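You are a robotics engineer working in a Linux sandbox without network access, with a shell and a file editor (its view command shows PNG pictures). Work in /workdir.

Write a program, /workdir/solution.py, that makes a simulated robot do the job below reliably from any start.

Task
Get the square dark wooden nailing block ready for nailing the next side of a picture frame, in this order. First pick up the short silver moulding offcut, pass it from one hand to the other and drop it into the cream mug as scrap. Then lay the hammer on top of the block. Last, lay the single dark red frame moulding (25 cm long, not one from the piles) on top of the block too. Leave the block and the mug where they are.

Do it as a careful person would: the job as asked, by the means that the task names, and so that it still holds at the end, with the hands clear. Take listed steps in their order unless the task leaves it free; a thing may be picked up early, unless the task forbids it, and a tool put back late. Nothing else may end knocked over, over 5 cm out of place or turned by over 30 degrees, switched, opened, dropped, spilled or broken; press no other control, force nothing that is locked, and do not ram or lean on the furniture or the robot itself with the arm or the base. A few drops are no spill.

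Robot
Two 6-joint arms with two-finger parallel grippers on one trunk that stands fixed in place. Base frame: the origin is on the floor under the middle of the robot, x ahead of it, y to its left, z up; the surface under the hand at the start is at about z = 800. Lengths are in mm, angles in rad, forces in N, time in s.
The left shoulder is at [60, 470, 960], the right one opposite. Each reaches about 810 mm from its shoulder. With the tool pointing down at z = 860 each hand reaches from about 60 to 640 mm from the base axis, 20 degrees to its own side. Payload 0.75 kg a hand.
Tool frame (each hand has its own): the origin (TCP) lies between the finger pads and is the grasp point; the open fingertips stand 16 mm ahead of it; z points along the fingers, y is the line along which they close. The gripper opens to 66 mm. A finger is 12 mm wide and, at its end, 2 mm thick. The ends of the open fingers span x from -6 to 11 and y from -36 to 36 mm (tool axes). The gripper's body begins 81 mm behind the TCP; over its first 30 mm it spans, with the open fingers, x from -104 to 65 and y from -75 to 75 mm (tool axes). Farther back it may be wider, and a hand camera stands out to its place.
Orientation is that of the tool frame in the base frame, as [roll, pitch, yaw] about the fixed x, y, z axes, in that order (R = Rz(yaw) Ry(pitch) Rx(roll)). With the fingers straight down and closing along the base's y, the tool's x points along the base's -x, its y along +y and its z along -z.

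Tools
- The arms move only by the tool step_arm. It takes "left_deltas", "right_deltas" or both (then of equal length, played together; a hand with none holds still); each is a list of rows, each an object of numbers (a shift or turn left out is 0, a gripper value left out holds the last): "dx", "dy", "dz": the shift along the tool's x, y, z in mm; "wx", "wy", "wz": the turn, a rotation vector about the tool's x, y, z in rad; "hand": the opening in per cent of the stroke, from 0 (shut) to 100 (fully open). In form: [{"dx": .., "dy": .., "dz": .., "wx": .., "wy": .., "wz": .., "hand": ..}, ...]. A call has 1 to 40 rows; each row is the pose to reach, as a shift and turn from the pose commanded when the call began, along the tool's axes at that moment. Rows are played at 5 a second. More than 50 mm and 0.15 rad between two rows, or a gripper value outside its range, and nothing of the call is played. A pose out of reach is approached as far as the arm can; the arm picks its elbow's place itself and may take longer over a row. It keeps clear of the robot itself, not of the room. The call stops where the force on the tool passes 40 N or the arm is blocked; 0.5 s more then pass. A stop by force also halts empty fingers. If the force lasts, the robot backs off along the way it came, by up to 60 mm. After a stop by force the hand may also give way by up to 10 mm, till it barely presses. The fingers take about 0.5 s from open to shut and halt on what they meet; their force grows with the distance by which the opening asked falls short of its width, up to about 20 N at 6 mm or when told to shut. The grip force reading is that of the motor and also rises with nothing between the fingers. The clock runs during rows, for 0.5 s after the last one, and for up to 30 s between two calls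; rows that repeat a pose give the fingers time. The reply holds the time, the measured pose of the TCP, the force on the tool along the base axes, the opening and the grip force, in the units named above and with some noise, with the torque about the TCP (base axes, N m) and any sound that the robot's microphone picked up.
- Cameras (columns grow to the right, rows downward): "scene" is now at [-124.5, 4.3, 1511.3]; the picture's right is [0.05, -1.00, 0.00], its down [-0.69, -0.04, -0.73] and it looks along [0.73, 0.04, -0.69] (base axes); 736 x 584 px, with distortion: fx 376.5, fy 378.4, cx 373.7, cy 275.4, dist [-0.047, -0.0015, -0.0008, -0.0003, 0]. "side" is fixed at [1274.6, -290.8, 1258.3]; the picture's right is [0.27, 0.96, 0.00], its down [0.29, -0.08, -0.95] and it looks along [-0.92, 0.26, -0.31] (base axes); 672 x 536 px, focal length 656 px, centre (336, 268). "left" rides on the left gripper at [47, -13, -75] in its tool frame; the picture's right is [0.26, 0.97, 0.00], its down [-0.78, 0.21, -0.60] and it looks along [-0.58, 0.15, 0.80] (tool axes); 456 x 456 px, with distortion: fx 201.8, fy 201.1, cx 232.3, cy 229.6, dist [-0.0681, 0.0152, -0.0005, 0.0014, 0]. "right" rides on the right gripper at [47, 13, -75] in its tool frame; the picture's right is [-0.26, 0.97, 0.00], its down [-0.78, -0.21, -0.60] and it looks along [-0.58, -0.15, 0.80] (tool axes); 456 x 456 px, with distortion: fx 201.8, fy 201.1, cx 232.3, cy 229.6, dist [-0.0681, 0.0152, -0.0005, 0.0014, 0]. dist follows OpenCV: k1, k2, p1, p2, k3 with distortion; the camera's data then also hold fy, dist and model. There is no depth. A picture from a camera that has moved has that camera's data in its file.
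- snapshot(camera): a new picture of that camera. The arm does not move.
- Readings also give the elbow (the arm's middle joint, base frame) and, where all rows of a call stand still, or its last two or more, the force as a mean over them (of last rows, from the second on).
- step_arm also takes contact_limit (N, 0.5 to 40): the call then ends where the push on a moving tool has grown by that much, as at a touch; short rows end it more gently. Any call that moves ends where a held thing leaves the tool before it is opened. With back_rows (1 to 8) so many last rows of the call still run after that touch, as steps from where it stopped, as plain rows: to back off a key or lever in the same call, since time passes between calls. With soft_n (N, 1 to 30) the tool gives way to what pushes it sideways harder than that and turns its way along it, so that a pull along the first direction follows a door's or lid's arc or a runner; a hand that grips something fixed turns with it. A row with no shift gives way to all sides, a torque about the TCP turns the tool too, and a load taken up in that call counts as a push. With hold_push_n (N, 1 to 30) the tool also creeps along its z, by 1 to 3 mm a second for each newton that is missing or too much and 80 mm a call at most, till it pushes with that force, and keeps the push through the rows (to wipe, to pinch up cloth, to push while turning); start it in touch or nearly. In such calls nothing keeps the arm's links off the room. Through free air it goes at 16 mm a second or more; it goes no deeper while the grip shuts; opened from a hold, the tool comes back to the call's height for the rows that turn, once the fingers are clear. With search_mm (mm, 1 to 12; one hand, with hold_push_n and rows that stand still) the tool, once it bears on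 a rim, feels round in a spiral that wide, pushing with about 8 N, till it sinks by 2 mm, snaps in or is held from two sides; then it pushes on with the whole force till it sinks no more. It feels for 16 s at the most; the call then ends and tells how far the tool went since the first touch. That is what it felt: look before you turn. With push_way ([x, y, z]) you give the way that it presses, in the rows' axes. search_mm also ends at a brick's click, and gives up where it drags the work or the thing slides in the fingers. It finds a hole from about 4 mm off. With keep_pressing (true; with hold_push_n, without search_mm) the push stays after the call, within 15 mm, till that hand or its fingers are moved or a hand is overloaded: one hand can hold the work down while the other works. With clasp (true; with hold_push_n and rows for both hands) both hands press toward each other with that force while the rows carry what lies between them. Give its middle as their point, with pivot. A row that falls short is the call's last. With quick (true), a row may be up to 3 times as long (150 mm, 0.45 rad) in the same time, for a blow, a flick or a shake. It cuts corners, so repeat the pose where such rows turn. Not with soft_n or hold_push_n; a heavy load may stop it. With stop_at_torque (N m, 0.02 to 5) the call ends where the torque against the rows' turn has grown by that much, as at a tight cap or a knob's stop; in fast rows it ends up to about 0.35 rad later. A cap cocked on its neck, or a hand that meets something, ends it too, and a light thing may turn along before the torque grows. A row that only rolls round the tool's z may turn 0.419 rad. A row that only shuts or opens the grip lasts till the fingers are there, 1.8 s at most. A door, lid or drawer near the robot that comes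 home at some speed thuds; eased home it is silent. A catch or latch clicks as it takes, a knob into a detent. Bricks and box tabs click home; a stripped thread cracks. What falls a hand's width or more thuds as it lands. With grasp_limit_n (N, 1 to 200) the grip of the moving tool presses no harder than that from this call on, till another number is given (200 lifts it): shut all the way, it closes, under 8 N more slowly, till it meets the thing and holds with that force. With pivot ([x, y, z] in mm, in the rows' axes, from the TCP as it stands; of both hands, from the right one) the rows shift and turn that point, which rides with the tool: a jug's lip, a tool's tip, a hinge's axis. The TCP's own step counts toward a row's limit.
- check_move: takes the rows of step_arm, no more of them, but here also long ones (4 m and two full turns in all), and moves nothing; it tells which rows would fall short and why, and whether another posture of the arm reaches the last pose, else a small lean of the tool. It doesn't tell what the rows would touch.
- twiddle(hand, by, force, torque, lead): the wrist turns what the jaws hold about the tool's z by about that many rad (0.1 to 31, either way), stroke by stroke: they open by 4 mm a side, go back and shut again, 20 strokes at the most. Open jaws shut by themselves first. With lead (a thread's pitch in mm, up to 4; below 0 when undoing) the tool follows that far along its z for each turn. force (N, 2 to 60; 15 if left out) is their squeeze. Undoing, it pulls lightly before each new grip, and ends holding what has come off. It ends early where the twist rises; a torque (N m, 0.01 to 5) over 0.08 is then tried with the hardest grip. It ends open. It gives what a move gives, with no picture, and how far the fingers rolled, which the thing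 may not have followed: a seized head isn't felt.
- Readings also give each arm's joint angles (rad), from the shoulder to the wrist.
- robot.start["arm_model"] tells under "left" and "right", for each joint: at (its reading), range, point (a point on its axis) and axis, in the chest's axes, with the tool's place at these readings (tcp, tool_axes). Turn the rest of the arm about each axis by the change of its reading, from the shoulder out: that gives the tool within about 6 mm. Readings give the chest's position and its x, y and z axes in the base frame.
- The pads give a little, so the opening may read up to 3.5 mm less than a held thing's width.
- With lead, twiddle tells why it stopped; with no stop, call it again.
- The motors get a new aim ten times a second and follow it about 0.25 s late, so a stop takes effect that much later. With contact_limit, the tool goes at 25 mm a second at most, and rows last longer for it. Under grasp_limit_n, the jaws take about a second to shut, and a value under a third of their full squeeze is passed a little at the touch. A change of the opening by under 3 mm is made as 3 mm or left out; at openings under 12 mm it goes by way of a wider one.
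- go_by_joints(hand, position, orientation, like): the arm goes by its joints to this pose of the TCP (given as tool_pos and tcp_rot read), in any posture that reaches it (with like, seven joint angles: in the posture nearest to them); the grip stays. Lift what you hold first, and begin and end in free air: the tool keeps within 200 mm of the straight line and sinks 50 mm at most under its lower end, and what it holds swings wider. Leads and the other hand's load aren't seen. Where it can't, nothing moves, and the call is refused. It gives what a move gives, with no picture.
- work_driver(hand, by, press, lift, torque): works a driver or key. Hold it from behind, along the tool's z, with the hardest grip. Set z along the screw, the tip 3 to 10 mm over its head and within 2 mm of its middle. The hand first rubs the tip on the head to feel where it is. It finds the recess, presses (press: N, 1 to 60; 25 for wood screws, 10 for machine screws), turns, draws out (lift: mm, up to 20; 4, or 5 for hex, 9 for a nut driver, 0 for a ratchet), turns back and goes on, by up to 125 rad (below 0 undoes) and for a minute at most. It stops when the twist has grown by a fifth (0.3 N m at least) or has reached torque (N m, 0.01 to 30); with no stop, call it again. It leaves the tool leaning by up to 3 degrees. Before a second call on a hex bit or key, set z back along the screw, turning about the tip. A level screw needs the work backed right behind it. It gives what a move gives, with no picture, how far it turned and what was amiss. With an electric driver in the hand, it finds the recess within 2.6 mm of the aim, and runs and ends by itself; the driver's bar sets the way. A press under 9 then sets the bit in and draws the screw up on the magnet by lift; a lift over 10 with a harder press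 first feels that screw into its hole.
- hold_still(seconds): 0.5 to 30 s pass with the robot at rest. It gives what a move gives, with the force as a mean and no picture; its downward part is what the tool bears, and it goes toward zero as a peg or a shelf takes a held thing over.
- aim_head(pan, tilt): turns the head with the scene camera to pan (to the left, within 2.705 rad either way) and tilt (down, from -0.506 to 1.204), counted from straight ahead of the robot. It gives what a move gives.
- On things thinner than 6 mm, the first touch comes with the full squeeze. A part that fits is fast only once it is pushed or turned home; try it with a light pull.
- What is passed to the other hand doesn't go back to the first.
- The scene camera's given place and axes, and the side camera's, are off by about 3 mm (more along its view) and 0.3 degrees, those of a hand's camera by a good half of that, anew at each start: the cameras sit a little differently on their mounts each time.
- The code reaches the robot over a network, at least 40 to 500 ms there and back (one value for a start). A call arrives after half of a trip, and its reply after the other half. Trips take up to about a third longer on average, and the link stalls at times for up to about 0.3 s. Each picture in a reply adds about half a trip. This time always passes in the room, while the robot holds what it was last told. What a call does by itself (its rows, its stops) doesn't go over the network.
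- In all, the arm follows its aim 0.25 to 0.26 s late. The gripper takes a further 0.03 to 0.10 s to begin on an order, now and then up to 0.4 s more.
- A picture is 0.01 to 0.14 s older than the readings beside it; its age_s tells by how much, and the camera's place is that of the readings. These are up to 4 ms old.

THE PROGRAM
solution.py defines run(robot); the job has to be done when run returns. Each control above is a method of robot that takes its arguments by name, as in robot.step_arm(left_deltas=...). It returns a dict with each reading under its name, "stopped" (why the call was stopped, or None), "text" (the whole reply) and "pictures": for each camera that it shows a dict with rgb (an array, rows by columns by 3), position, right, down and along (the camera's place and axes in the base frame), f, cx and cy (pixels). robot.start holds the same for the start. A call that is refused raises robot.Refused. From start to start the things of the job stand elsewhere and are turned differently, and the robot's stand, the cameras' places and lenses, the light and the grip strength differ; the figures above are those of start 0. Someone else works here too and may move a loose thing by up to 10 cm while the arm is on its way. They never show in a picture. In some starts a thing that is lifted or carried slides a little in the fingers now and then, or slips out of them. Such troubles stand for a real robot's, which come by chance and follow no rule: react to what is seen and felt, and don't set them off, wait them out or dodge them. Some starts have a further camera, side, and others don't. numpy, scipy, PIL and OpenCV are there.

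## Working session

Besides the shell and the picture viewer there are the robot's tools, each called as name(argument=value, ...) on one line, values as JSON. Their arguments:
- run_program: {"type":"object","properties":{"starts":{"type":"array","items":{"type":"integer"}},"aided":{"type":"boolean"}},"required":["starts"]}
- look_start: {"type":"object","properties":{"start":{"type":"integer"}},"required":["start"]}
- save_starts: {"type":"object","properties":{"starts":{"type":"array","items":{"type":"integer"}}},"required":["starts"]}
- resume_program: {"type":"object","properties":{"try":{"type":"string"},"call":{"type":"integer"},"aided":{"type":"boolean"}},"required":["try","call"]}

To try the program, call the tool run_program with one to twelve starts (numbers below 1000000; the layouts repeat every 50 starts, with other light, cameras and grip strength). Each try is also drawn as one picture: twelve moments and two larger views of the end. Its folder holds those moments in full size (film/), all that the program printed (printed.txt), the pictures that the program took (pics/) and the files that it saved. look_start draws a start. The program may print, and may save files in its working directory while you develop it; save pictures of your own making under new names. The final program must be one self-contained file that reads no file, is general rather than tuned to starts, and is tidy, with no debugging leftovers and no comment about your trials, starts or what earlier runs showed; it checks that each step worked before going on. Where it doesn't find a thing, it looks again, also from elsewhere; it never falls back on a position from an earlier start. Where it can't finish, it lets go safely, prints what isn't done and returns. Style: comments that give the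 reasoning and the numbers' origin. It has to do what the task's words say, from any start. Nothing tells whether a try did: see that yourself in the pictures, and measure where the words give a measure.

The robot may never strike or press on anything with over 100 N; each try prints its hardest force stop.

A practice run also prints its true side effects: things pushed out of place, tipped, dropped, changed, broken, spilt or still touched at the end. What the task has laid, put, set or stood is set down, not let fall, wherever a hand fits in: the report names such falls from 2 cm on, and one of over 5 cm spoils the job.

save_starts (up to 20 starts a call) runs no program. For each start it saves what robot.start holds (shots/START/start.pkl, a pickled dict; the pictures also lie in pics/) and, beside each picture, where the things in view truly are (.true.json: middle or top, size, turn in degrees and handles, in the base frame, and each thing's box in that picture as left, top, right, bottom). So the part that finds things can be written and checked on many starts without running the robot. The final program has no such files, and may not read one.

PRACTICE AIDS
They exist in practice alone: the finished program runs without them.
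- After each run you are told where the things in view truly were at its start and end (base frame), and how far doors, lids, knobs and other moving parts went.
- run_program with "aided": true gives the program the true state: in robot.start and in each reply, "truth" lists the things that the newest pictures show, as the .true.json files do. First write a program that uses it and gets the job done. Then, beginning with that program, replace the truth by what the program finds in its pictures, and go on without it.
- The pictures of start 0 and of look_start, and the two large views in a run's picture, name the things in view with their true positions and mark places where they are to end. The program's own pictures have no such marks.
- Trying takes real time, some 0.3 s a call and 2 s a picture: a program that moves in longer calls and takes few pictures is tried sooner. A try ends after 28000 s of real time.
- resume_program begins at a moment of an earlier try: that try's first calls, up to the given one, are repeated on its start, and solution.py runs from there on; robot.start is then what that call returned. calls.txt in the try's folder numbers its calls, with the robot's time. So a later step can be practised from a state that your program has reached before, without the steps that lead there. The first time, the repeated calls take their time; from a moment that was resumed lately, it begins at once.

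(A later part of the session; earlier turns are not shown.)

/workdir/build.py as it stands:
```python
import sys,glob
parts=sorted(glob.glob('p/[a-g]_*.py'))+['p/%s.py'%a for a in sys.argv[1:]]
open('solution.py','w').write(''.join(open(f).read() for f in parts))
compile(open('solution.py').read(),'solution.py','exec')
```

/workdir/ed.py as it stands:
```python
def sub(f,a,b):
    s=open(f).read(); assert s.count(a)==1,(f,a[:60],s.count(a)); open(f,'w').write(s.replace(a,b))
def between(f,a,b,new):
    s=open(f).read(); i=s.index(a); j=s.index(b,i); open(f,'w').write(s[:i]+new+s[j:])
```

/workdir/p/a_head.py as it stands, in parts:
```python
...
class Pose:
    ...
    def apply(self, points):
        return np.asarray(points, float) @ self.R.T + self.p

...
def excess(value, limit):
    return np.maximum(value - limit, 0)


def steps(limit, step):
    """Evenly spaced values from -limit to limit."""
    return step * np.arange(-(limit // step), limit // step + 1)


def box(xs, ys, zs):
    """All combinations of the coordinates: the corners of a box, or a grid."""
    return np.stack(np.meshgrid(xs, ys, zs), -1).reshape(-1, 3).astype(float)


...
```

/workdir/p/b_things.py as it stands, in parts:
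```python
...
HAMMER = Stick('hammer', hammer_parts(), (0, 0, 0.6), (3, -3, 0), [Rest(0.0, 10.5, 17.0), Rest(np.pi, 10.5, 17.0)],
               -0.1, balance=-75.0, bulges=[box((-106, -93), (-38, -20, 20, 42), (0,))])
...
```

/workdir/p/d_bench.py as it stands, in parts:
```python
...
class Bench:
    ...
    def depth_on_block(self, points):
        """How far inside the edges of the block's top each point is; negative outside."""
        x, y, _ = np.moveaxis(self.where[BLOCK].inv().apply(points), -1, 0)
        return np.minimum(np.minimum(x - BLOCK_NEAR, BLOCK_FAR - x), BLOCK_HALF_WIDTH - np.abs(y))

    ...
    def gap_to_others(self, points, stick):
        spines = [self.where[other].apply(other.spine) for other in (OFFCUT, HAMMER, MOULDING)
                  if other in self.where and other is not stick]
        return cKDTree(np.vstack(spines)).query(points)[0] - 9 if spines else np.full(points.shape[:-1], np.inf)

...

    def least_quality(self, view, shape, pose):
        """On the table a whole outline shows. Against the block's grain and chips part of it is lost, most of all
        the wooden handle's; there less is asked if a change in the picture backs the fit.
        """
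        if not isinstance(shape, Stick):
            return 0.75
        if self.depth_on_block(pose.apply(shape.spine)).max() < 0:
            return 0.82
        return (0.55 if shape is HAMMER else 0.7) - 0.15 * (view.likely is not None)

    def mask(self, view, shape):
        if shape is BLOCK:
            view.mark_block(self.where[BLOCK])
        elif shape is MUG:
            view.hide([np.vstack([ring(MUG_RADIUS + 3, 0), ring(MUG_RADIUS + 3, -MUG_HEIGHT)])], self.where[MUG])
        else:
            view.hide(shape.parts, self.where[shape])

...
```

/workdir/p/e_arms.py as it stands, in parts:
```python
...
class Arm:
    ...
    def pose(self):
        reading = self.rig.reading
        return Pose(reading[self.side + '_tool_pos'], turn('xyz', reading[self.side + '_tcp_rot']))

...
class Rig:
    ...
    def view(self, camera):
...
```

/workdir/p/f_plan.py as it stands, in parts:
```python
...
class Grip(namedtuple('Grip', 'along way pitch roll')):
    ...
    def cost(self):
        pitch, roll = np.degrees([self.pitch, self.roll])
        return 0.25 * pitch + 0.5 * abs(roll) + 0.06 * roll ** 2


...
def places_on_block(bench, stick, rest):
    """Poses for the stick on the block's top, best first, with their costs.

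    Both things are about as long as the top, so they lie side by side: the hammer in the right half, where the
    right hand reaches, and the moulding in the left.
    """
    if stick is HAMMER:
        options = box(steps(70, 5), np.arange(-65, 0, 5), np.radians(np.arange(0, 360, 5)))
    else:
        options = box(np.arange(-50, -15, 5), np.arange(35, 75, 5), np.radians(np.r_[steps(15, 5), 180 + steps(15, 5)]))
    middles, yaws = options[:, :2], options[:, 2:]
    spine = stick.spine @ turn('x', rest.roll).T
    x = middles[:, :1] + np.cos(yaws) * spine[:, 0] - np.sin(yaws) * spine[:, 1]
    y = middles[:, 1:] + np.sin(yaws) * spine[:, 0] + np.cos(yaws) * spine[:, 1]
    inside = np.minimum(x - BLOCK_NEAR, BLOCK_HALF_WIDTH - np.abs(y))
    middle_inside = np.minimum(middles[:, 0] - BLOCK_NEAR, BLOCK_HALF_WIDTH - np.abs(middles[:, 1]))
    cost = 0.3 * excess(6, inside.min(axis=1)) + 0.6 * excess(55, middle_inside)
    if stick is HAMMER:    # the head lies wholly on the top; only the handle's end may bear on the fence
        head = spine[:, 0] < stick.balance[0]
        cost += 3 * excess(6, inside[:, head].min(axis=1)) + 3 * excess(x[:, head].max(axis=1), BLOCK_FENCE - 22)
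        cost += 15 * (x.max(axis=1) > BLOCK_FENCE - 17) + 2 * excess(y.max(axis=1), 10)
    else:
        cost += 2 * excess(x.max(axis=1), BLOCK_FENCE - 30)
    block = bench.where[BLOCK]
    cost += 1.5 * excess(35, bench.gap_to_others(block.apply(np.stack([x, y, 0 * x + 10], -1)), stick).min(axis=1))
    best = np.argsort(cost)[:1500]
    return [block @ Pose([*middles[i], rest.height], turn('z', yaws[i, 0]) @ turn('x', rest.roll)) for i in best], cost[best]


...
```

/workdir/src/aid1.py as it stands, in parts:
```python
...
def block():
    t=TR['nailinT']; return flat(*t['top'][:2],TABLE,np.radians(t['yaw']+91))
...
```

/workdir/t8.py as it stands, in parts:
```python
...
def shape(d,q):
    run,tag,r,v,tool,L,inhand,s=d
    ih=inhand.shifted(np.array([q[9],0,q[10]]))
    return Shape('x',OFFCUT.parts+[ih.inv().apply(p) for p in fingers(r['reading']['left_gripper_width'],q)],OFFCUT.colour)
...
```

```bash
cd /workdir && python u1.py > /tmp/plan_before.txt 2>&1; python - <<'EOF'
from ed import *
between('p/d_bench.py', "    def least_quality(", "    def mask(self, view, shape):", '''    def least_quality(self, view, shape, pose):
        """On the table a whole outline shows. Against the block's grain and chips part of it is lost, so less is
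        asked there, and less again if a change in the picture backs the fit.
        """
        if not isinstance(shape, Stick):
            return 0.75
        if self.depth_on_block(pose.apply(shape.spine)).max() < 0:
            return 0.82
        return 0.7 if view.likely is None else 0.5

''')
sub('p/f_plan.py', """    right hand reaches, and the moulding in the left.
    \"\"\"
    if stick is HAMMER:
        options = box(steps(70, 5), np.arange(-65, 0, 5), np.radians(np.arange(0, 360, 5)))
    else:
        options = box(np.arange(-50, -15, 5), np.arange(35, 75, 5), np.radians(np.r_[steps(15, 5), 180 + steps(15, 5)]))
    middles, yaws = options[:, :2], options[:, 2:]
""", """    right hand reaches, and the moulding in the left. Any other place is a last resort, if that half is not free.
    \"\"\"
    if stick is HAMMER:
        usual = box(steps(70, 5), np.arange(-65, 0, 5), np.arange(0, 360, 5))
    else:
        usual = box(np.arange(-50, -15, 5), np.arange(35, 75, 5), np.r_[steps(15, 5), 180 + steps(15, 5)])
    options = np.vstack([usual, box(steps(70, 10), steps(70, 10), np.arange(0, 360, 15))])
    middles, yaws = options[:, :2], np.radians(options[:, 2:])
""")
sub('p/f_plan.py', """    cost = 0.3 * excess(6, inside.min(axis=1)) + 0.6 * excess(55, middle_inside)
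""", """    cost = 0.3 * excess(6, inside.min(axis=1)) + 0.6 * excess(55, middle_inside)
    cost[len(usual):] += 60
""")
sub('p/f_plan.py', """    cost += 1.5 * excess(35, bench.gap_to_others(block.apply(np.stack([x, y, 0 * x + 10], -1)), stick).min(axis=1))
""", """    gap = bench.gap_to_others(block.apply(np.stack([x, y, 0 * x + 10], -1)), stick).min(axis=1)
    cost += 1.5 * excess(35, gap) + 10 * excess(15, gap)
""")
EOF
python u1.py > /tmp/plan_after.txt 2>&1; cat u1.py; diff /tmp/plan_before.txt /tmp/plan_after.txt | head -40; tail -5 /tmp/plan_after.txt
```

```text
from nlib import *
from tr import truth
for s in range(40):
    j=fakejob(); t=truth(s); b=j.bench
    for sh in KEY: b.where[sh]=truepose(sh,t)
    t0=time.process_time(); c,_,g=cheapest(pick_options(b,j.rig.arms[0],OFFCUT,PITCHES,13)); line='%2d off %3.0f w%2d p%2.0f r%3.0f'%(s,c,g.way,*np.degrees(g[2:]))
    del b.where[OFFCUT]
    for st in (HAMMER,MOULDING):
        p=plan_transfer(b,j.rig.arms,st); q=b.where[BLOCK].inv()@p.place; arm=p.arm
        arm.held=p.grip.tool(st,b.where[st]).inv()@b.where[st]; arm.load=st
        def gap(tool):
            centres, radii = arm.balls(tool, 20); spine = (tool @ arm.held).apply(st.spine)
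            return min((b.gap_to_mug(centres) - radii).min(), b.gap_to_mug(spine).min() - 9)
        G=[gap(x) for x in arm.path(p.grip.tool(st,b.where[st]).raised(75),p.release.above(st,p.place),20)]
        line+=' | %s %3.0f w%2d p%2.0f r%3.0f/%3.0f at %3.0f %3.0f %4.0f gap %3.0f %3.0f'%(arm.side[0],p.cost,p.grip.way,*np.degrees([p.grip.pitch,p.grip.roll,p.release.roll]),*q.p[:2],np.degrees(q.yaw),G[0],min(G))
        b.where[st]=p.place
    print(line,'%.1fs'%(time.process_time()-t0),flush=True)
2,16c2,16
<  1 off   1 w 1 p 0 r  0 | r  29 w 1 p25 r  0/  0 at   5 -30   15 gap 142 133 | l  21 w-1 p10 r  0/  0 at -35  45 -175 gap 462 273 1.6s
<  2 off   2 w 1 p 0 r  0 | r  25 w 1 p25 r  0/  0 at   5 -30   15 gap 110 110 | l  19 w 1 p10 r  0/  0 at -35  45    5 gap 530 349 2.0s
<  3 off   0 w-1 p 0 r  0 | r  62 w 1 p 0 r 20/ 20 at   5 -45    5 gap  92  62 | l  19 w 1 p 5 r  0/  0 at -35  45  -10 gap 291 187 2.2s
<  4 off   1 w-1 p 0 r  0 | r  23 w-1 p40 r  0/  0 at -20 -45 -175 gap  30  -9 | l  23 w 1 p25 r  0/  0 at -35  45    5 gap 376 159 1.3s
<  5 off   0 w-1 p 0 r  0 | r  28 w 1 p30 r  0/  0 at   5 -30   15 gap  77  60 | l  25 w-1 p20 r  0/  0 at -35  45 -175 gap 406 246 1.1s
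<  6 off   3 w 1 p 0 r  0 | r  47 w-1 p40 r  0/  0 at -60 -65 -160 gap  75  19 | l  24 w-1 p30 r  0/  0 at -30  45 -165 gap 536 290 1.6s
<  7 off   2 w-1 p 0 r  0 | r  58 w-1 p40 r  0/  0 at -70 -65 -155 gap  85  16 | l  23 w-1 p 0 r  0/  0 at -30  55 -165 gap 417 259 1.3s
<  8 off   2 w 1 p 0 r  0 | r  29 w 1 p40 r  0/  0 at  30 -25   15 gap 147 123 | l  21 w 1 p10 r  0/  0 at -35  45    5 gap 393 246 1.5s
<  9 off   0 w 1 p 0 r  0 | r  29 w 1 p40 r  0/  0 at  15 -35   10 gap 149  91 | l  19 w 1 p 5 r  0/  0 at -35  45   -5 gap 391 222 1.6s
< 10 off   1 w-1 p 0 r  0 | r  22 w-1 p40 r  0/  0 at -20 -45 -175 gap  92  42 | l  25 w-1 p25 r  0/  0 at -35  45 -175 gap 462 281 1.5s
< 11 off   2 w 1 p 0 r  0 | r  22 w 1 p10 r  0/  0 at   5 -45    5 gap 137 137 | l  21 w-1 p20 r  0/  0 at -35  45  170 gap 596 328 1.6s
< 12 off   3 w 1 p 0 r  0 | r  47 w-1 p40 r  0/  0 at -60 -65 -160 gap 116  41 | l  23 w 1 p30 r  0/  0 at -30  45   15 gap 457 245 1.8s
< 13 off   1 w-1 p 0 r  0 | r  21 w 1 p10 r  0/  0 at   5 -45    5 gap 108 108 | l  23 w-1 p20 r  0/  0 at -35  45  170 gap 511 283 1.2s
< 14 off   2 w-1 p 0 r  0 | r  31 w-1 p40 r  0/  0 at -25 -55 -165 gap  66  20 | l  19 w-1 p10 r  0/  0 at -30  45 -165 gap 356 203 1.5s
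< 15 off   1 w-1 p 0 r  0 | r 126 w-1 p40 r-24/  0 at -70 -65 -155 gap 129 129 | l  22 w 1 p 0 r  0/  0 at -30  55   15 gap 519 382 1.5s
---
>  1 off   1 w 1 p 0 r  0 | r  29 w 1 p25 r  0/  0 at   5 -30   15 gap 142 133 | l  21 w-1 p10 r  0/  0 at -35  45 -175 gap 462 273 1.8s
>  2 off   2 w 1 p 0 r  0 | r  25 w 1 p25 r  0/  0 at   5 -30   15 gap 110 110 | l  19 w 1 p10 r  0/  0 at -35  45    5 gap 530 349 2.1s
>  3 off   0 w-1 p 0 r  0 | r  62 w 1 p 0 r 20/ 20 at   5 -45    5 gap  92  62 | l  19 w 1 p 5 r  0/  0 at -35  45  -10 gap 291 187 1.9s
>  4 off   1 w-1 p 0 r  0 | r  23 w-1 p40 r  0/  0 at -20 -45 -175 gap  30  -9 | l  23 w 1 p25 r  0/  0 at -35  45    5 gap 376 159 1.7s
>  5 off   0 w-1 p 0 r  0 | r  28 w 1 p30 r  0/  0 at   5 -30   15 gap  77  60 | l  25 w-1 p20 r  0/  0 at -35  45 -175 gap 406 246 1.7s
>  6 off   3 w 1 p 0 r  0 | r  47 w-1 p40 r  0/  0 at -60 -65 -160 gap  75  19 | l  24 w-1 p30 r  0/  0 at -30  45 -165 gap 536 290 1.8s
>  7 off   2 w-1 p 0 r  0 | r  58 w-1 p40 r  0/  0 at -70 -65 -155 gap  85  16 | l  23 w-1 p 0 r  0/  0 at -30  55 -165 gap 417 259 1.6s
>  8 off   2 w 1 p 0 r  0 | r  29 w 1 p40 r  0/  0 at  10 -20   10 gap 147 120 | l  26 w 1 p 5 r  0/  0 at -35  55   -0 gap 393 264 1.8s
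>  9 off   0 w 1 p 0 r  0 | r  28 w 1 p40 r  0/  0 at  50 -25   15 gap 149 107 | l  20 w 1 p10 r  0/  0 at -35  45   -0 gap 391 219 2.0s
> 10 off   1 w-1 p 0 r  0 | r  22 w-1 p40 r  0/  0 at -20 -45 -175 gap  92  42 | l  25 w-1 p25 r  0/  0 at -35  45 -175 gap 462 281 1.7s
> 11 off   2 w 1 p 0 r  0 | r  22 w 1 p10 r  0/  0 at   5 -45    5 gap 137 137 | l  21 w-1 p20 r  0/  0 at -35  45  170 gap 596 328 2.1s
> 12 off   3 w 1 p 0 r  0 | r  47 w-1 p40 r  0/  0 at -60 -65 -160 gap 116  41 | l  23 w 1 p30 r  0/  0 at -30  45   15 gap 457 245 1.9s
> 13 off   1 w-1 p 0 r  0 | r  21 w 1 p10 r  0/  0 at   5 -45    5 gap 108 108 | l  23 w-1 p20 r  0/  0 at -35  45  170 gap 511 283 1.5s
> 14 off   2 w-1 p 0 r  0 | r  31 w-1 p40 r  0/  0 at -25 -55 -165 gap  66  20 | l  19 w-1 p10 r  0/  0 at -30  45 -165 gap 356 203 1.7s
> 15 off   1 w-1 p 0 r  0 | r 126 w-1 p40 r-24/  0 at -70 -65 -155 gap 129 129 | l  22 w 1 p 0 r  0/  0 at -30  55   15 gap 519 382 1.8s
18,40c18,40
< 17 off   3 w-1 p 0 r  0 | l  32 w-1 p40 r -8/ -8 at -20 -25  165 gap 144 144 | l  23 w 1 p 0 r  0/  0 at -35  50   -5 gap 564 360 1.4s
< 18 off   3 w-1 p 0 r  0 | r  47 w-1 p40 r  0/  0 at -60 -65 -160 gap  89   4 | l  24 w-1 p30 r  0/  0 at -30  45 -165 gap 458 242 1.7s
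< 19 off   1 w 1 p 0 r  0 | r  26 w 1 p30 r  0/  0 at  10 -25   15 gap  88  47 | l  26 w-1 p25 r  0/  0 at -35  45 -175 gap 325 189 1.7s
< 20 off   2 w-1 p 0 r  0 | r  21 w-1 p40 r  0/  0 at -20 -45 -175 gap  48  41 | l  23 w 1 p25 r  0/  0 at -35  45    5 gap 432 250 1.6s
< 21 off   2 w 1 p 0 r  0 | r  27 w 1 p25 r  0/  0 at   5 -30   15 gap  56  29 | l  20 w 1 p10 r  0/  0 at -35  45    5 gap 264 198 1.7s
< 22 off   2 w 1 p 0 r  0 | r  27 w 1 p25 r  0/  0 at   5 -30   15 gap 103  70 | l  21 w 1 p 5 r -4/ -4 at -35  45    5 gap 291 202 1.7s
< 23 off   3 w-1 p 0 r  0 | r  47 w-1 p40 r  0/  0 at -60 -65 -160 gap  34  15 | l  24 w-1 p30 r  0/  0 at -30  45 -165 gap 494 286 1.7s
35 off   0 w 1 p 0 r  0 | r  33 w-1 p40 r  0/  0 at -25 -55 -165 gap 152 152 | l  19 w 1 p10 r  0/  0 at -30  45   15 gap 540 378 2.0s
36 off   2 w-1 p 0 r  0 | r  29 w 1 p40 r  0/  0 at   5 -25   15 gap  40   8 | l  25 w-1 p20 r  0/  0 at -35  50 -175 gap 385 171 2.1s
37 off   2 w-1 p 0 r  0 | r  86 w 1 p35 r -4/ -2 at   5 -30   15 gap  32  -4 | l  17 w-1 p 0 r  0/  0 at -35  45 -175 gap 365 203 2.3s
38 off   3 w 1 p 0 r  0 | r  24 w 1 p25 r  0/  0 at   5 -25   15 gap  83  83 | l  33 w-1 p35 r  0/  0 at -35  50 -175 gap 499 313 2.0s
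39 off   3 w 1 p 0 r  0 | r  22 w 1 p10 r  0/  0 at   5 -45    5 gap  56  24 | l  21 w 1 p20 r  0/  0 at -35  45  -10 gap 352 176 2.1s
```

```bash
cd /workdir && diff <(sed 's/ [0-9.]*s$//' /tmp/plan_before.txt) <(sed 's/ [0-9.]*s$//' /tmp/plan_after.txt); python build.py z_dev
```

```text
9,10c9,10
<  8 off   2 w 1 p 0 r  0 | r  29 w 1 p40 r  0/  0 at  30 -25   15 gap 147 123 | l  21 w 1 p10 r  0/  0 at -35  45    5 gap 393 246
<  9 off   0 w 1 p 0 r  0 | r  29 w 1 p40 r  0/  0 at  15 -35   10 gap 149  91 | l  19 w 1 p 5 r  0/  0 at -35  45   -5 gap 391 222
---
>  8 off   2 w 1 p 0 r  0 | r  29 w 1 p40 r  0/  0 at  10 -20   10 gap 147 120 | l  26 w 1 p 5 r  0/  0 at -35  55   -0 gap 393 264
>  9 off   0 w 1 p 0 r  0 | r  28 w 1 p40 r  0/  0 at  50 -25   15 gap 149 107 | l  20 w 1 p10 r  0/  0 at -35  45   -0 gap 391 219
20c20
< 19 off   1 w 1 p 0 r  0 | r  26 w 1 p30 r  0/  0 at  10 -25   15 gap  88  47 | l  26 w-1 p25 r  0/  0 at -35  45 -175 gap 325 189
---
> 19 off   1 w 1 p 0 r  0 | r  26 w 1 p30 r  0/  0 at  20 -25   15 gap  88  50 | l  24 w-1 p25 r  0/  0 at -35  45 -175 gap 325 189
27c27
< 26 off   1 w 1 p 0 r  0 | r  25 w 1 p25 r  0/  0 at  45 -25   15 gap 158 111 | l  26 w 1 p25 r  0/  0 at -35  45   -0 gap 400 195
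---
> 26 off   1 w 1 p 0 r  0 | r  25 w 1 p25 r  0/  0 at  15 -25   15 gap 158  97 | l  27 w 1 p25 r  0/  0 at -35  45    5 gap 400 194
```

run_program(starts=[25,34,35,36,38,39,58,54,87], aided=true)

```text
start 25: the program ran to its end; ended at 191 s after 124 calls; force stops 0; side effects: none; picture: runs/017_start25/film.png
truly, at the start (base frame, mm): silver moulding offcut middle [363.0, 397.0, 809.0], turned -22.0 degrees; mug middle [283.0, -170.0, 847.0], turned 108.0 degrees; hammer middle [543.0, -253.0, 810.0], turned -45.0 degrees; nailing block top [522.0, 50.0, 830.0], turned -91.0 degrees; twenty-five centimetre red frame moulding middle [558.0, 270.0, 809.0], turned -6.0 degrees; nailing block middle [530.0, 50.0, 818.0], turned -90.0 degrees
truly, at the end (base frame, mm): silver moulding offcut middle [294.0, -178.0, 837.0], turned 66.0 degrees; mug middle [283.0, -170.0, 847.0], turned 108.0 degrees; hammer middle [516.0, 26.0, 840.0], turned 13.0 degrees; nailing block top [522.0, 49.0, 830.0], turned -91.0 degrees; twenty-five centimetre red frame moulding middle [484.0, 106.0, 839.0], turned 7.0 degrees; drill speed switch middle [423.0, -537.0, 826.0], slid to 0.0 (shut 0.0, open 10.0); cordless drill middle [423.0, -610.0, 825.0], turned -3.0 degrees; charcoal picture frame middle [294.0, -624.0, 827.0], turned -92.0 degrees; drill trigger middle [448.0, -608.0, 825.0], slid to -0.0 (shut 0.0, open 8.0); black picture frame middle [292.0, -622.0, 809.0], turned -90.0 degrees; drill clutch ring middle [487.0, -568.0, 825.0], turned to -0.0 degrees (shut 0.0, open 288.0); drill chuck middle [520.0, -570.0, 824.0], turned to -0.0 degrees (shut 0.0, open 360.0); rear battery catch middle [385.0, -699.0, 826.0], turned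 to -0.0 degrees (shut 0.0, open 10.0); drill battery middle [414.0, -699.0, 825.0], turned -3.0 degrees; black spacer strip middle [566.0, -671.0, 803.0], turned -161.0 degrees; black spacer strip middle [581.0, -655.0, 803.0], turned -161.0 degrees
truly, parts that move: drill speed switch slides from 0 (shut) to 10 (open) mm: 0 at the start, 0 to 0 on the way, 0 at the end; drill trigger slides from 0 (shut) to 8 (open) mm: -0 at the start, -0 to -0 on the way, -0 at the end; drill clutch ring turns from 0 (shut) to 288 (open) degrees: -0 at the start, -0 to -0 on the way, -0 at the end; drill chuck turns from 0 (shut) to 360 (open) degrees: -0 at the start, -0 to -0 on the way, -0 at the end; rear battery catch turns from 0 (shut) to 10 (open) degrees: -0 at the start, -0 to -0 on the way, -0 at the end; front clamp screw turns from 0 (shut) to 1440 (open) degrees: 0 at the start, 0 to 0 on the way, 0 at the end; red mini drawer slides from 0 (shut) to 88 (open) mm: 0 at the start, 0 to 0 on the way, 0 at the end; blue mini drawer slides from 0 (shut) to 88 (open) mm: -0 at the start, -0 to -0 on the way, -0 at the end
[124] Done.
[124] t 190.7 cpu 23

start 34: the program ran to its end; ended at 197 s after 125 calls; force stops 0; side effects: none; picture: runs/017_start34/film.png
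truly, at the start (base frame, mm): silver moulding offcut middle [294.0, 408.0, 809.0], turned 104.0 degrees; mug middle [379.0, -268.0, 847.0], turned 112.0 degrees; hammer middle [583.0, -300.0, 810.0], turned -52.0 degrees; nailing block top [522.0, 50.0, 830.0], turned -91.0 degrees; twenty-five centimetre red frame moulding middle [529.0, 322.0, 809.0], turned -117.0 degrees; nailing block middle [530.0, 50.0, 818.0], turned -90.0 degrees
truly, at the end (base frame, mm): silver moulding offcut middle [376.0, -288.0, 838.0], turned 17.0 degrees; mug middle [379.0, -268.0, 847.0], turned 112.0 degrees; hammer middle [504.0, -12.0, 840.0], turned -168.0 degrees; nailing block top [522.0, 49.0, 830.0], turned -91.0 degrees; twenty-five centimetre red frame moulding middle [492.0, 88.0, 839.0], turned -165.0 degrees; drill speed switch middle [423.0, -537.0, 826.0], slid to 0.0 (shut 0.0, open 10.0); cordless drill middle [423.0, -610.0, 825.0], turned -3.0 degrees; charcoal picture frame middle [294.0, -624.0, 827.0], turned -92.0 degrees; drill trigger middle [448.0, -608.0, 825.0], slid to -0.0 (shut 0.0, open 8.0); black picture frame middle [292.0, -622.0, 809.0], turned -90.0 degrees; drill clutch ring middle [487.0, -568.0, 825.0], turned to -0.0 degrees (shut 0.0, open 288.0); drill chuck middle [520.0, -570.0, 824.0], turned to -0.0 degrees (shut 0.0, open 360.0); rear battery catch middle [385.0, -699.0, 826.0], turned to -0.0 degrees (shut 0.0, open 10.0); drill battery middle [414.0, -699.0, 825.0], turned -3.0 degrees; black spacer strip middle [566.0, -671.0, 803.0], turned -161.0 degrees; black spacer strip middle [581.0, -655.0, 803.0], turned -161.0 degrees
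truly, parts that move: drill speed switch slides from 0 (shut) to 10 (open) mm: 0 at the start, 0 to 0 on the way, 0 at the end; drill trigger slides from 0 (shut) to 8 (open) mm: -0 at the start, -0 to -0 on the way, -0 at the end; drill clutch ring turns from 0 (shut) to 288 (open) degrees: -0 at the start, -0 to -0 on the way, -0 at the end; drill chuck turns from 0 (shut) to 360 (open) degrees: -0 at the start, -0 to -0 on the way, -0 at the end; rear battery catch turns from 0 (shut) to 10 (open) degrees: -0 at the start, -0 to -0 on the way, -0 at the end; front clamp screw turns from 0 (shut) to 1440 (open) degrees: 0 at the start, 0 to 0 on the way, 0 at the end; red mini drawer slides from 0 (shut) to 88 (open) mm: 0 at the start, 0 to 0 on the way, 0 at the end; blue mini drawer slides from 0 (shut) to 88 (open) mm: -0 at the start, -0 to -0 on the way, -0 at the end
[125] Done.
[125] t 197.2 cpu 24

start 35: the program ran to its end; ended at 263 s after 148 calls; force stops 1, the hardest at 40 N; side effects: none; picture: runs/017_start35/film.png
truly, at the start (base frame, mm): silver moulding offcut middle [392.0, 456.0, 809.0], turned -10.0 degrees; mug middle [330.0, -409.0, 847.0], turned 5.0 degrees; hammer middle [586.0, -214.0, 810.0], turned -84.0 degrees; nailing block top [522.0, 50.0, 830.0], turned -91.0 degrees; twenty-five centimetre red frame moulding middle [534.0, 296.0, 809.0], turned -88.0 degrees; nailing block middle [530.0, 50.0, 818.0], turned -90.0 degrees; drill speed switch middle [423.0, -537.0, 826.0], slid to 0.0 (shut 0.0, open 10.0); drill clutch ring middle [487.0, -568.0, 825.0], turned to -0.0 degrees (shut 0.0, open 288.0); cordless drill middle [423.0, -610.0, 825.0], turned -3.0 degrees
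truly, at the end (base frame, mm): silver moulding offcut middle [322.0, -409.0, 837.0], turned 15.0 degrees; mug middle [330.0, -409.0, 847.0], turned 5.0 degrees; hammer middle [489.0, 2.0, 840.0], turned -162.0 degrees; nailing block top [522.0, 50.0, 830.0], turned -91.0 degrees; twenty-five centimetre red frame moulding middle [489.0, 123.0, 839.0], turned 15.0 degrees; drill speed switch middle [423.0, -537.0, 826.0], slid to 0.0 (shut 0.0, open 10.0); cordless drill middle [423.0, -610.0, 825.0], turned -3.0 degrees; charcoal picture frame middle [294.0, -624.0, 827.0], turned -92.0 degrees; drill trigger middle [448.0, -607.0, 825.0], slid to -0.0 (shut 0.0, open 8.0); black picture frame middle [292.0, -622.0, 809.0], turned -90.0 degrees; drill clutch ring middle [487.0, -568.0, 825.0], turned to -0.0 degrees (shut 0.0, open 288.0); drill chuck middle [520.0, -570.0, 824.0], turned to -0.0 degrees (shut 0.0, open 360.0); rear battery catch middle [386.0, -699.0, 826.0], turned to -0.0 degrees (shut 0.0, open 10.0); drill battery middle [414.0, -699.0, 825.0], turned -3.0 degrees; black spacer strip middle [566.0, -670.0, 803.0], turned -161.0 degrees; black spacer strip middle [582.0, -655.0, 803.0], turned -161.0 degrees
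truly, parts that move: drill speed switch slides from 0 (shut) to 10 (open) mm: 0 at the start, 0 to 0 on the way, 0 at the end; drill clutch ring turns from 0 (shut) to 288 (open) degrees: -0 at the start, -0 to -0 on the way, -0 at the end; drill trigger slides from 0 (shut) to 8 (open) mm: -0 at the start, -0 to -0 on the way, -0 at the end; drill chuck turns from 0 (shut) to 360 (open) degrees: -0 at the start, -0 to -0 on the way, -0 at the end; rear battery catch turns from 0 (shut) to 10 (open) degrees: -0 at the start, -0 to -0 on the way, -0 at the end; front clamp screw turns from 0 (shut) to 1440 (open) degrees: 0 at the start, 0 to 0 on the way, 0 at the end; front clamp jaw slides from 0 (shut) to 12 (open) mm: 0 at the start, 0 to 0 on the way, 0 at the end; red mini drawer slides from 0 (shut) to 88 (open) mm: 0 at the start, 0 to 0 on the way, 0 at the end
[76] Setback: the hammer is not where it was seen.
[110] !! withdraw ['stops so far: 1, the hardest at 40 N', 'stopped in row 3 (right hand): the force on the tool passed its limit at 40 N (the readings are from after the']
[148] Done.
[148] t 262.9 cpu 27

start 36: the program ran to its end; ended at 233 s after 141 calls; force stops 0; side effects: none; picture: runs/017_start36/film.png
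truly, at the start (base frame, mm): silver moulding offcut middle [397.0, 257.0, 809.0], turned 96.0 degrees; mug middle [362.0, -185.0, 847.0], turned -88.0 degrees; hammer middle [587.0, -325.0, 810.0], turned -46.0 degrees; nailing block top [572.0, 50.0, 830.0], turned -91.0 degrees; twenty-five centimetre red frame moulding middle [580.0, 323.0, 809.0], turned 140.0 degrees; nailing block middle [580.0, 50.0, 818.0], turned -90.0 degrees
truly, at the end (base frame, mm): silver moulding offcut middle [356.0, -176.0, 838.0], turned 61.0 degrees; mug middle [362.0, -185.0, 847.0], turned -88.0 degrees; hammer middle [569.0, 30.0, 840.0], turned 12.0 degrees; nailing block top [574.0, 51.0, 830.0], turned -91.0 degrees; twenty-five centimetre red frame moulding middle [543.0, 110.0, 839.0], turned 178.0 degrees; charcoal picture frame middle [344.0, -624.0, 827.0], turned -92.0 degrees; drill speed switch middle [473.0, -537.0, 826.0], slid to 0.0 (shut 0.0, open 10.0); black picture frame middle [342.0, -622.0, 809.0], turned -90.0 degrees; cordless drill middle [473.0, -610.0, 825.0], turned -3.0 degrees; drill trigger middle [498.0, -607.0, 825.0], slid to -0.0 (shut 0.0, open 8.0); drill clutch ring middle [537.0, -568.0, 825.0], turned to -0.0 degrees (shut 0.0, open 288.0); rear battery catch middle [436.0, -699.0, 826.0], turned to -0.0 degrees (shut 0.0, open 10.0); drill chuck middle [570.0, -570.0, 824.0], turned to -0.0 degrees (shut 0.0, open 360.0); drill battery middle [464.0, -699.0, 825.0], turned -3.0 degrees; black spacer strip middle [616.0, -670.0, 803.0], turned -161.0 degrees; black spacer strip middle [611.0, -683.0, 803.0], turned -161.0 degrees
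truly, parts that move: drill speed switch slides from 0 (shut) to 10 (open) mm: 0 at the start, 0 to 0 on the way, 0 at the end; drill trigger slides from 0 (shut) to 8 (open) mm: -0 at the start, -0 to -0 on the way, -0 at the end; drill clutch ring turns from 0 (shut) to 288 (open) degrees: -0 at the start, -0 to -0 on the way, -0 at the end; rear battery catch turns from 0 (shut) to 10 (open) degrees: -0 at the start, -0 to -0 on the way, -0 at the end; drill chuck turns from 0 (shut) to 360 (open) degrees: -0 at the start, -0 to -0 on the way, -0 at the end; front clamp screw turns from 0 (shut) to 1440 (open) degrees: 0 at the start, 0 to 0 on the way, 0 at the end; blue mini drawer slides from 0 (shut) to 88 (open) mm: -0 at the start, -0 to -0 on the way, -0 at the end; red mini drawer slides from 0 (shut) to 88 (open) mm: 0 at the start, 0 to 0 on the way, 0 at the end
[105] !! pick ['stopped in row 9 (left hand): the held thing left the tool; the commanded pose is now the measured one']
[105] Setback: the red moulding slipped in the left hand.
[141] Done.
[141] t 233.3 cpu 29

start 38: the program ran to its end; ended at 233 s after 136 calls; force stops 0; side effects: none; picture: runs/017_start38/film.png
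truly, at the start (base frame, mm): silver moulding offcut middle [378.0, 240.0, 809.0], turned -118.0 degrees; mug middle [406.0, -423.0, 847.0], turned 4.0 degrees; hammer middle [631.0, -332.0, 810.0], turned -28.0 degrees; nailing block top [572.0, 0.0, 830.0], turned -91.0 degrees; twenty-five centimetre red frame moulding middle [569.0, 258.0, 809.0], turned -114.0 degrees; nailing block middle [580.0, 0.0, 818.0], turned -90.0 degrees; drill speed switch middle [473.0, -587.0, 826.0], slid to 0.0 (shut 0.0, open 10.0)
truly, at the end (base frame, mm): silver moulding offcut middle [378.0, -424.0, 838.0], turned 0.0 degrees; mug middle [406.0, -423.0, 847.0], turned 4.0 degrees; hammer middle [571.0, -6.0, 840.0], turned 14.0 degrees; nailing block top [572.0, 0.0, 830.0], turned -91.0 degrees; twenty-five centimetre red frame moulding middle [539.0, 77.0, 839.0], turned -174.0 degrees; drill speed switch middle [473.0, -587.0, 826.0], slid to 0.0 (shut 0.0, open 10.0); charcoal picture frame middle [344.0, -674.0, 827.0], turned -92.0 degrees; cordless drill middle [473.0, -660.0, 825.0], turned -3.0 degrees; black picture frame middle [342.0, -672.0, 809.0], turned -90.0 degrees; drill trigger middle [498.0, -658.0, 825.0], slid to -0.0 (shut 0.0, open 8.0); drill clutch ring middle [537.0, -618.0, 825.0], turned to -0.0 degrees (shut 0.0, open 288.0); drill chuck middle [570.0, -620.0, 824.0], turned to -0.0 degrees (shut 0.0, open 360.0); rear battery catch middle [435.0, -749.0, 826.0], turned to -0.0 degrees (shut 0.0, open 10.0); drill battery middle [464.0, -749.0, 825.0], turned -3.0 degrees; front clamp screw middle [558.0, 710.0, 823.0], turned to 0.0 degrees (shut 0.0, open 1440.0); flat-nose pliers middle [402.0, 810.0, 807.0], turned -90.0 degrees
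truly, parts that move: drill speed switch slides from 0 (shut) to 10 (open) mm: 0 at the start, 0 to 0 on the way, 0 at the end; drill trigger slides from 0 (shut) to 8 (open) mm: -0 at the start, -0 to -0 on the way, -0 at the end; drill clutch ring turns from 0 (shut) to 288 (open) degrees: -0 at the start, -0 to -0 on the way, -0 at the end; drill chuck turns from 0 (shut) to 360 (open) degrees: -0 at the start, -0 to -0 on the way, -0 at the end; rear battery catch turns from 0 (shut) to 10 (open) degrees: -0 at the start, -0 to -0 on the way, -0 at the end; front clamp screw turns from 0 (shut) to 1440 (open) degrees: 0 at the start, 0 to 0 on the way, 0 at the end; blue mini drawer slides from 0 (shut) to 88 (open) mm: -0 at the start, -0 to -0 on the way, -0 at the end; red mini drawer slides from 0 (shut) to 88 (open) mm: 0 at the start, 0 to 0 on the way, 0 at the end
[9] Setback: the silver offcut is not where it was seen.
[136] Done.
[136] t 232.4 cpu 25

start 39: the program ran to its end; ended at 212 s after 134 calls; force stops 0; side effects: none; picture: runs/017_start39/film.png
truly, at the start (base frame, mm): silver moulding offcut middle [272.0, 269.0, 809.0], turned -123.0 degrees; mug middle [362.0, -269.0, 847.0], turned -73.0 degrees; hammer middle [593.0, -305.0, 810.0], turned -55.0 degrees; nailing block top [522.0, 0.0, 830.0], turned -91.0 degrees; twenty-five centimetre red frame moulding middle [519.0, 250.0, 809.0], turned -1.0 degrees; nailing block middle [530.0, 0.0, 818.0], turned -90.0 degrees; drill speed switch middle [423.0, -587.0, 826.0], slid to 0.0 (shut 0.0, open 10.0)
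truly, at the end (base frame, mm): silver moulding offcut middle [366.0, -248.0, 837.0], turned 22.0 degrees; mug middle [362.0, -269.0, 847.0], turned -73.0 degrees; hammer middle [528.0, -40.0, 844.0], turned 1.0 degrees; nailing block top [522.0, -1.0, 830.0], turned -91.0 degrees; twenty-five centimetre red frame moulding middle [487.0, 48.0, 839.0], turned -9.0 degrees; drill speed switch middle [423.0, -587.0, 826.0], slid to 0.0 (shut 0.0, open 10.0); cordless drill middle [423.0, -660.0, 825.0], turned -3.0 degrees; charcoal picture frame middle [294.0, -674.0, 827.0], turned -92.0 degrees; drill clutch ring middle [487.0, -618.0, 825.0], turned to -0.0 degrees (shut 0.0, open 288.0); drill trigger middle [448.0, -657.0, 825.0], slid to -0.0 (shut 0.0, open 8.0); black picture frame middle [292.0, -672.0, 809.0], turned -90.0 degrees; drill chuck middle [520.0, -620.0, 824.0], turned to -0.0 degrees (shut 0.0, open 360.0); rear battery catch middle [386.0, -749.0, 826.0], turned to -0.0 degrees (shut 0.0, open 10.0); drill battery middle [414.0, -749.0, 825.0], turned -3.0 degrees; front clamp screw middle [508.0, 710.0, 823.0], turned to 0.0 degrees (shut 0.0, open 1440.0); front clamp jaw middle [560.0, 710.0, 821.0], slid to 0.0 (shut 0.0, open 12.0)
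truly, parts that move: drill speed switch slides from 0 (shut) to 10 (open) mm: 0 at the start, 0 to 0 on the way, 0 at the end; drill clutch ring turns from 0 (shut) to 288 (open) degrees: -0 at the start, -0 to -0 on the way, -0 at the end; drill trigger slides from 0 (shut) to 8 (open) mm: -0 at the start, -0 to -0 on the way, -0 at the end; drill chuck turns from 0 (shut) to 360 (open) degrees: -0 at the start, -0 to -0 on the way, -0 at the end; rear battery catch turns from 0 (shut) to 10 (open) degrees: -0 at the start, -0 to -0 on the way, -0 at the end; front clamp screw turns from 0 (shut) to 1440 (open) degrees: 0 at the start, 0 to 0 on the way, 0 at the end; red mini drawer slides from 0 (shut) to 88 (open) mm: 0 at the start, 0 to 0 on the way, 0 at the end; front clamp jaw slides from 0 (shut) to 12 (open) mm: 0 at the start, 0 to 0 on the way, 0 at the end
[68] Setback: the hammer is not where it was seen.
[134] Done.
[134] t 211.9 cpu 30

start 58: the program ran to its end; ended at 266 s after 157 calls; force stops 3, the hardest at 40 N; side effects: none; picture: runs/017_start58/film.png
truly, at the start (base frame, mm): silver moulding offcut middle [423.0, 401.0, 809.0], turned 53.0 degrees; mug middle [273.0, -244.0, 847.0], turned -40.0 degrees; hammer middle [704.0, -155.0, 810.0], turned -8.0 degrees; nailing block top [522.0, 50.0, 830.0], turned -91.0 degrees; twenty-five centimetre red frame moulding middle [557.0, 289.0, 809.0], turned 68.0 degrees; nailing block middle [530.0, 50.0, 818.0], turned -90.0 degrees
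truly, at the end (base frame, mm): silver moulding offcut middle [265.0, -224.0, 837.0], turned 50.0 degrees; mug middle [273.0, -244.0, 847.0], turned -40.0 degrees; hammer middle [548.0, 21.0, 844.0], turned 11.0 degrees; nailing block top [522.0, 50.0, 830.0], turned -91.0 degrees; twenty-five centimetre red frame moulding middle [484.0, 100.0, 839.0], turned 7.0 degrees; drill speed switch middle [423.0, -537.0, 826.0], slid to 0.0 (shut 0.0, open 10.0); cordless drill middle [423.0, -610.0, 825.0], turned -3.0 degrees; charcoal picture frame middle [294.0, -624.0, 827.0], turned -92.0 degrees; drill trigger middle [448.0, -608.0, 825.0], slid to -0.0 (shut 0.0, open 8.0); black picture frame middle [292.0, -622.0, 809.0], turned -90.0 degrees; drill clutch ring middle [487.0, -568.0, 825.0], turned to -0.0 degrees (shut 0.0, open 288.0); drill chuck middle [520.0, -570.0, 824.0], turned to -0.0 degrees (shut 0.0, open 360.0); rear battery catch middle [385.0, -699.0, 826.0], turned to -0.0 degrees (shut 0.0, open 10.0); drill battery middle [414.0, -699.0, 825.0], turned -3.0 degrees; black spacer strip middle [566.0, -671.0, 803.0], turned -161.0 degrees; black spacer strip middle [581.0, -655.0, 803.0], turned -161.0 degrees
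truly, parts that move: drill speed switch slides from 0 (shut) to 10 (open) mm: 0 at the start, 0 to 0 on the way, 0 at the end; drill trigger slides from 0 (shut) to 8 (open) mm: -0 at the start, -0 to -0 on the way, -0 at the end; drill clutch ring turns from 0 (shut) to 288 (open) degrees: -0 at the start, -0 to -0 on the way, -0 at the end; drill chuck turns from 0 (shut) to 360 (open) degrees: -0 at the start, -0 to -0 on the way, -0 at the end; rear battery catch turns from 0 (shut) to 10 (open) degrees: -0 at the start, -0 to -0 on the way, -0 at the end; blue mini drawer slides from 0 (shut) to 88 (open) mm: -0 at the start, -0 to -0 on the way, -0 at the end; red mini drawer slides from 0 (shut) to 88 (open) mm: 0 at the start, 0 to 0 on the way, 0 at the end; green mini drawer slides from 0 (shut) to 88 (open) mm: -0 at the start, -0 to -0 on the way, -0 at the end
[84] !! pick ['stopped in row 4 (right hand): the held thing left the tool; the commanded pose is now the measured one']
[84] Setback: the hammer slipped in the right hand.
[104] !! pick ['stops so far: 1, the hardest at 40 N', 'stopped in row 3 (right hand): the force on the tool passed its limit at 40 N (the readings are from after the']
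[107] !! pick ['stops so far: 2, the hardest at 40 N', 'stopped in row 2 (right hand): the force on the tool passed its limit at 40 N (the readings are from after the']
[110] !! carry ['stops so far: 3, the hardest at 40 N', 'stopped in row 4 (right hand): the force on the tool passed its limit at 40 N (the readings are from after the']
[157] Done.
[157] t 265.8 cpu 28

start 54: the program ran to its end; ended at 262 s after 136 calls; force stops 0; side effects: none; picture: runs/017_start54/film.png
truly, at the start (base frame, mm): silver moulding offcut middle [303.0, 203.0, 809.0], turned 117.0 degrees; mug middle [398.0, -233.0, 847.0], turned 89.0 degrees; hammer middle [549.0, -354.0, 810.0], turned -93.0 degrees; nailing block top [522.0, 0.0, 830.0], turned -91.0 degrees; twenty-five centimetre red frame moulding middle [490.0, 273.0, 809.0], turned -47.0 degrees; nailing block middle [530.0, 0.0, 818.0], turned -90.0 degrees
truly, at the end (base frame, mm): silver moulding offcut middle [390.0, -257.0, 838.0], turned 37.0 degrees; mug middle [398.0, -233.0, 847.0], turned 89.0 degrees; hammer middle [515.0, -69.0, 840.0], turned -173.0 degrees; nailing block top [522.0, -2.0, 830.0], turned -91.0 degrees; twenty-five centimetre red frame moulding middle [480.0, 39.0, 839.0], turned 1.0 degrees; drill speed switch middle [423.0, -587.0, 826.0], slid to 0.0 (shut 0.0, open 10.0); cordless drill middle [423.0, -660.0, 825.0], turned -3.0 degrees; charcoal picture frame middle [294.0, -674.0, 827.0], turned -92.0 degrees; drill clutch ring middle [487.0, -618.0, 825.0], turned to -0.0 degrees (shut 0.0, open 288.0); drill trigger middle [448.0, -657.0, 825.0], slid to -0.0 (shut 0.0, open 8.0); black picture frame middle [292.0, -672.0, 809.0], turned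 -90.0 degrees; drill chuck middle [520.0, -620.0, 824.0], turned to -0.0 degrees (shut 0.0, open 360.0); rear battery catch middle [386.0, -749.0, 826.0], turned to -0.0 degrees (shut 0.0, open 10.0); drill battery middle [414.0, -749.0, 825.0], turned -3.0 degrees; front clamp screw middle [508.0, 710.0, 823.0], turned to 0.0 degrees (shut 0.0, open 1440.0); front clamp jaw middle [560.0, 710.0, 821.0], slid to 0.0 (shut 0.0, open 12.0)
truly, parts that move: drill speed switch slides from 0 (shut) to 10 (open) mm: 0 at the start, 0 to 0 on the way, 0 at the end; drill clutch ring turns from 0 (shut) to 288 (open) degrees: -0 at the start, -0 to -0 on the way, -0 at the end; drill trigger slides from 0 (shut) to 8 (open) mm: -0 at the start, -0 to -0 on the way, -0 at the end; drill chuck turns from 0 (shut) to 360 (open) degrees: -0 at the start, -0 to -0 on the way, -0 at the end; rear battery catch turns from 0 (shut) to 10 (open) degrees: -0 at the start, -0 to -0 on the way, -0 at the end; front clamp screw turns from 0 (shut) to 1440 (open) degrees: 0 at the start, 0 to 0 on the way, 0 at the end; red mini drawer slides from 0 (shut) to 88 (open) mm: 0 at the start, 0 to 0 on the way, 0 at the end; front clamp jaw slides from 0 (shut) to 12 (open) mm: 0 at the start, 0 to 0 on the way, 0 at the end
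[61] Setback: the hammer has been moved.
[136] Done.
[136] t 261.6 cpu 27

start 87: the program ran to its end; ended at 291 s after 177 calls; force stops 0; side effects: none; picture: runs/017_start87/film.png
truly, at the start (base frame, mm): silver moulding offcut middle [373.0, 480.0, 809.0], turned 126.0 degrees; mug middle [433.0, -196.0, 847.0], turned 175.0 degrees; hammer middle [686.0, -232.0, 810.0], turned -29.0 degrees; nailing block top [522.0, 100.0, 830.0], turned -91.0 degrees; twenty-five centimetre red frame moulding middle [593.0, 311.0, 809.0], turned 177.0 degrees; nailing block middle [530.0, 100.0, 818.0], turned -90.0 degrees
truly, at the end (base frame, mm): silver moulding offcut middle [443.0, -203.0, 838.0], turned 39.0 degrees; mug middle [433.0, -195.0, 847.0], turned 175.0 degrees; hammer middle [528.0, 57.0, 844.0], turned 5.0 degrees; nailing block top [521.0, 99.0, 830.0], turned -91.0 degrees; twenty-five centimetre red frame moulding middle [490.0, 147.0, 839.0], turned 167.0 degrees; drill speed switch middle [423.0, -487.0, 826.0], slid to 0.0 (shut 0.0, open 10.0); charcoal picture frame middle [294.0, -574.0, 827.0], turned -92.0 degrees; cordless drill middle [423.0, -560.0, 825.0], turned -3.0 degrees; black picture frame middle [292.0, -572.0, 809.0], turned -90.0 degrees; drill trigger middle [448.0, -557.0, 825.0], slid to -0.0 (shut 0.0, open 8.0); drill clutch ring middle [487.0, -518.0, 825.0], turned to -0.0 degrees (shut 0.0, open 288.0); rear battery catch middle [386.0, -649.0, 826.0], turned to -0.0 degrees (shut 0.0, open 10.0); drill battery middle [414.0, -649.0, 825.0], turned -3.0 degrees; drill chuck middle [520.0, -520.0, 824.0], turned to -0.0 degrees (shut 0.0, open 360.0); bronze water bottle middle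 [555.0, -742.0, 919.0], turned -90.0 degrees; black spacer strip middle [566.0, -620.0, 803.0], turned -161.0 degrees
truly, parts that move: drill speed switch slides from 0 (shut) to 10 (open) mm: 0 at the start, 0 to 0 on the way, 0 at the end; drill trigger slides from 0 (shut) to 8 (open) mm: -0 at the start, -0 to -0 on the way, -0 at the end; drill clutch ring turns from 0 (shut) to 288 (open) degrees: -0 at the start, -0 to -0 on the way, -0 at the end; rear battery catch turns from 0 (shut) to 10 (open) degrees: -0 at the start, -0 to -0 on the way, -0 at the end; drill chuck turns from 0 (shut) to 360 (open) degrees: -0 at the start, -0 to -0 on the way, -0 at the end; front clamp screw turns from 0 (shut) to 1440 (open) degrees: 0 at the start, 0 to 0 on the way, 0 at the end; blue mini drawer slides from 0 (shut) to 88 (open) mm: -0 at the start, -0 to -0 on the way, -0 at the end; green mini drawer slides from 0 (shut) to 88 (open) mm: -0 at the start, -0 to -0 on the way, -0 at the end
[16] !! pick ['stopped in row 7 (left hand): the held thing left the tool; the commanded pose is now the measured one']
[16] Setback: the silver offcut slipped in the left hand.
[94] !! pick ['stopped in row 9 (right hand): the held thing left the tool; the commanded pose is now the measured one']
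[94] Setback: the hammer slipped in the right hand.
[103] Setback: the hammer has been moved.
[177] Done.
[177] t 290.7 cpu 38
```

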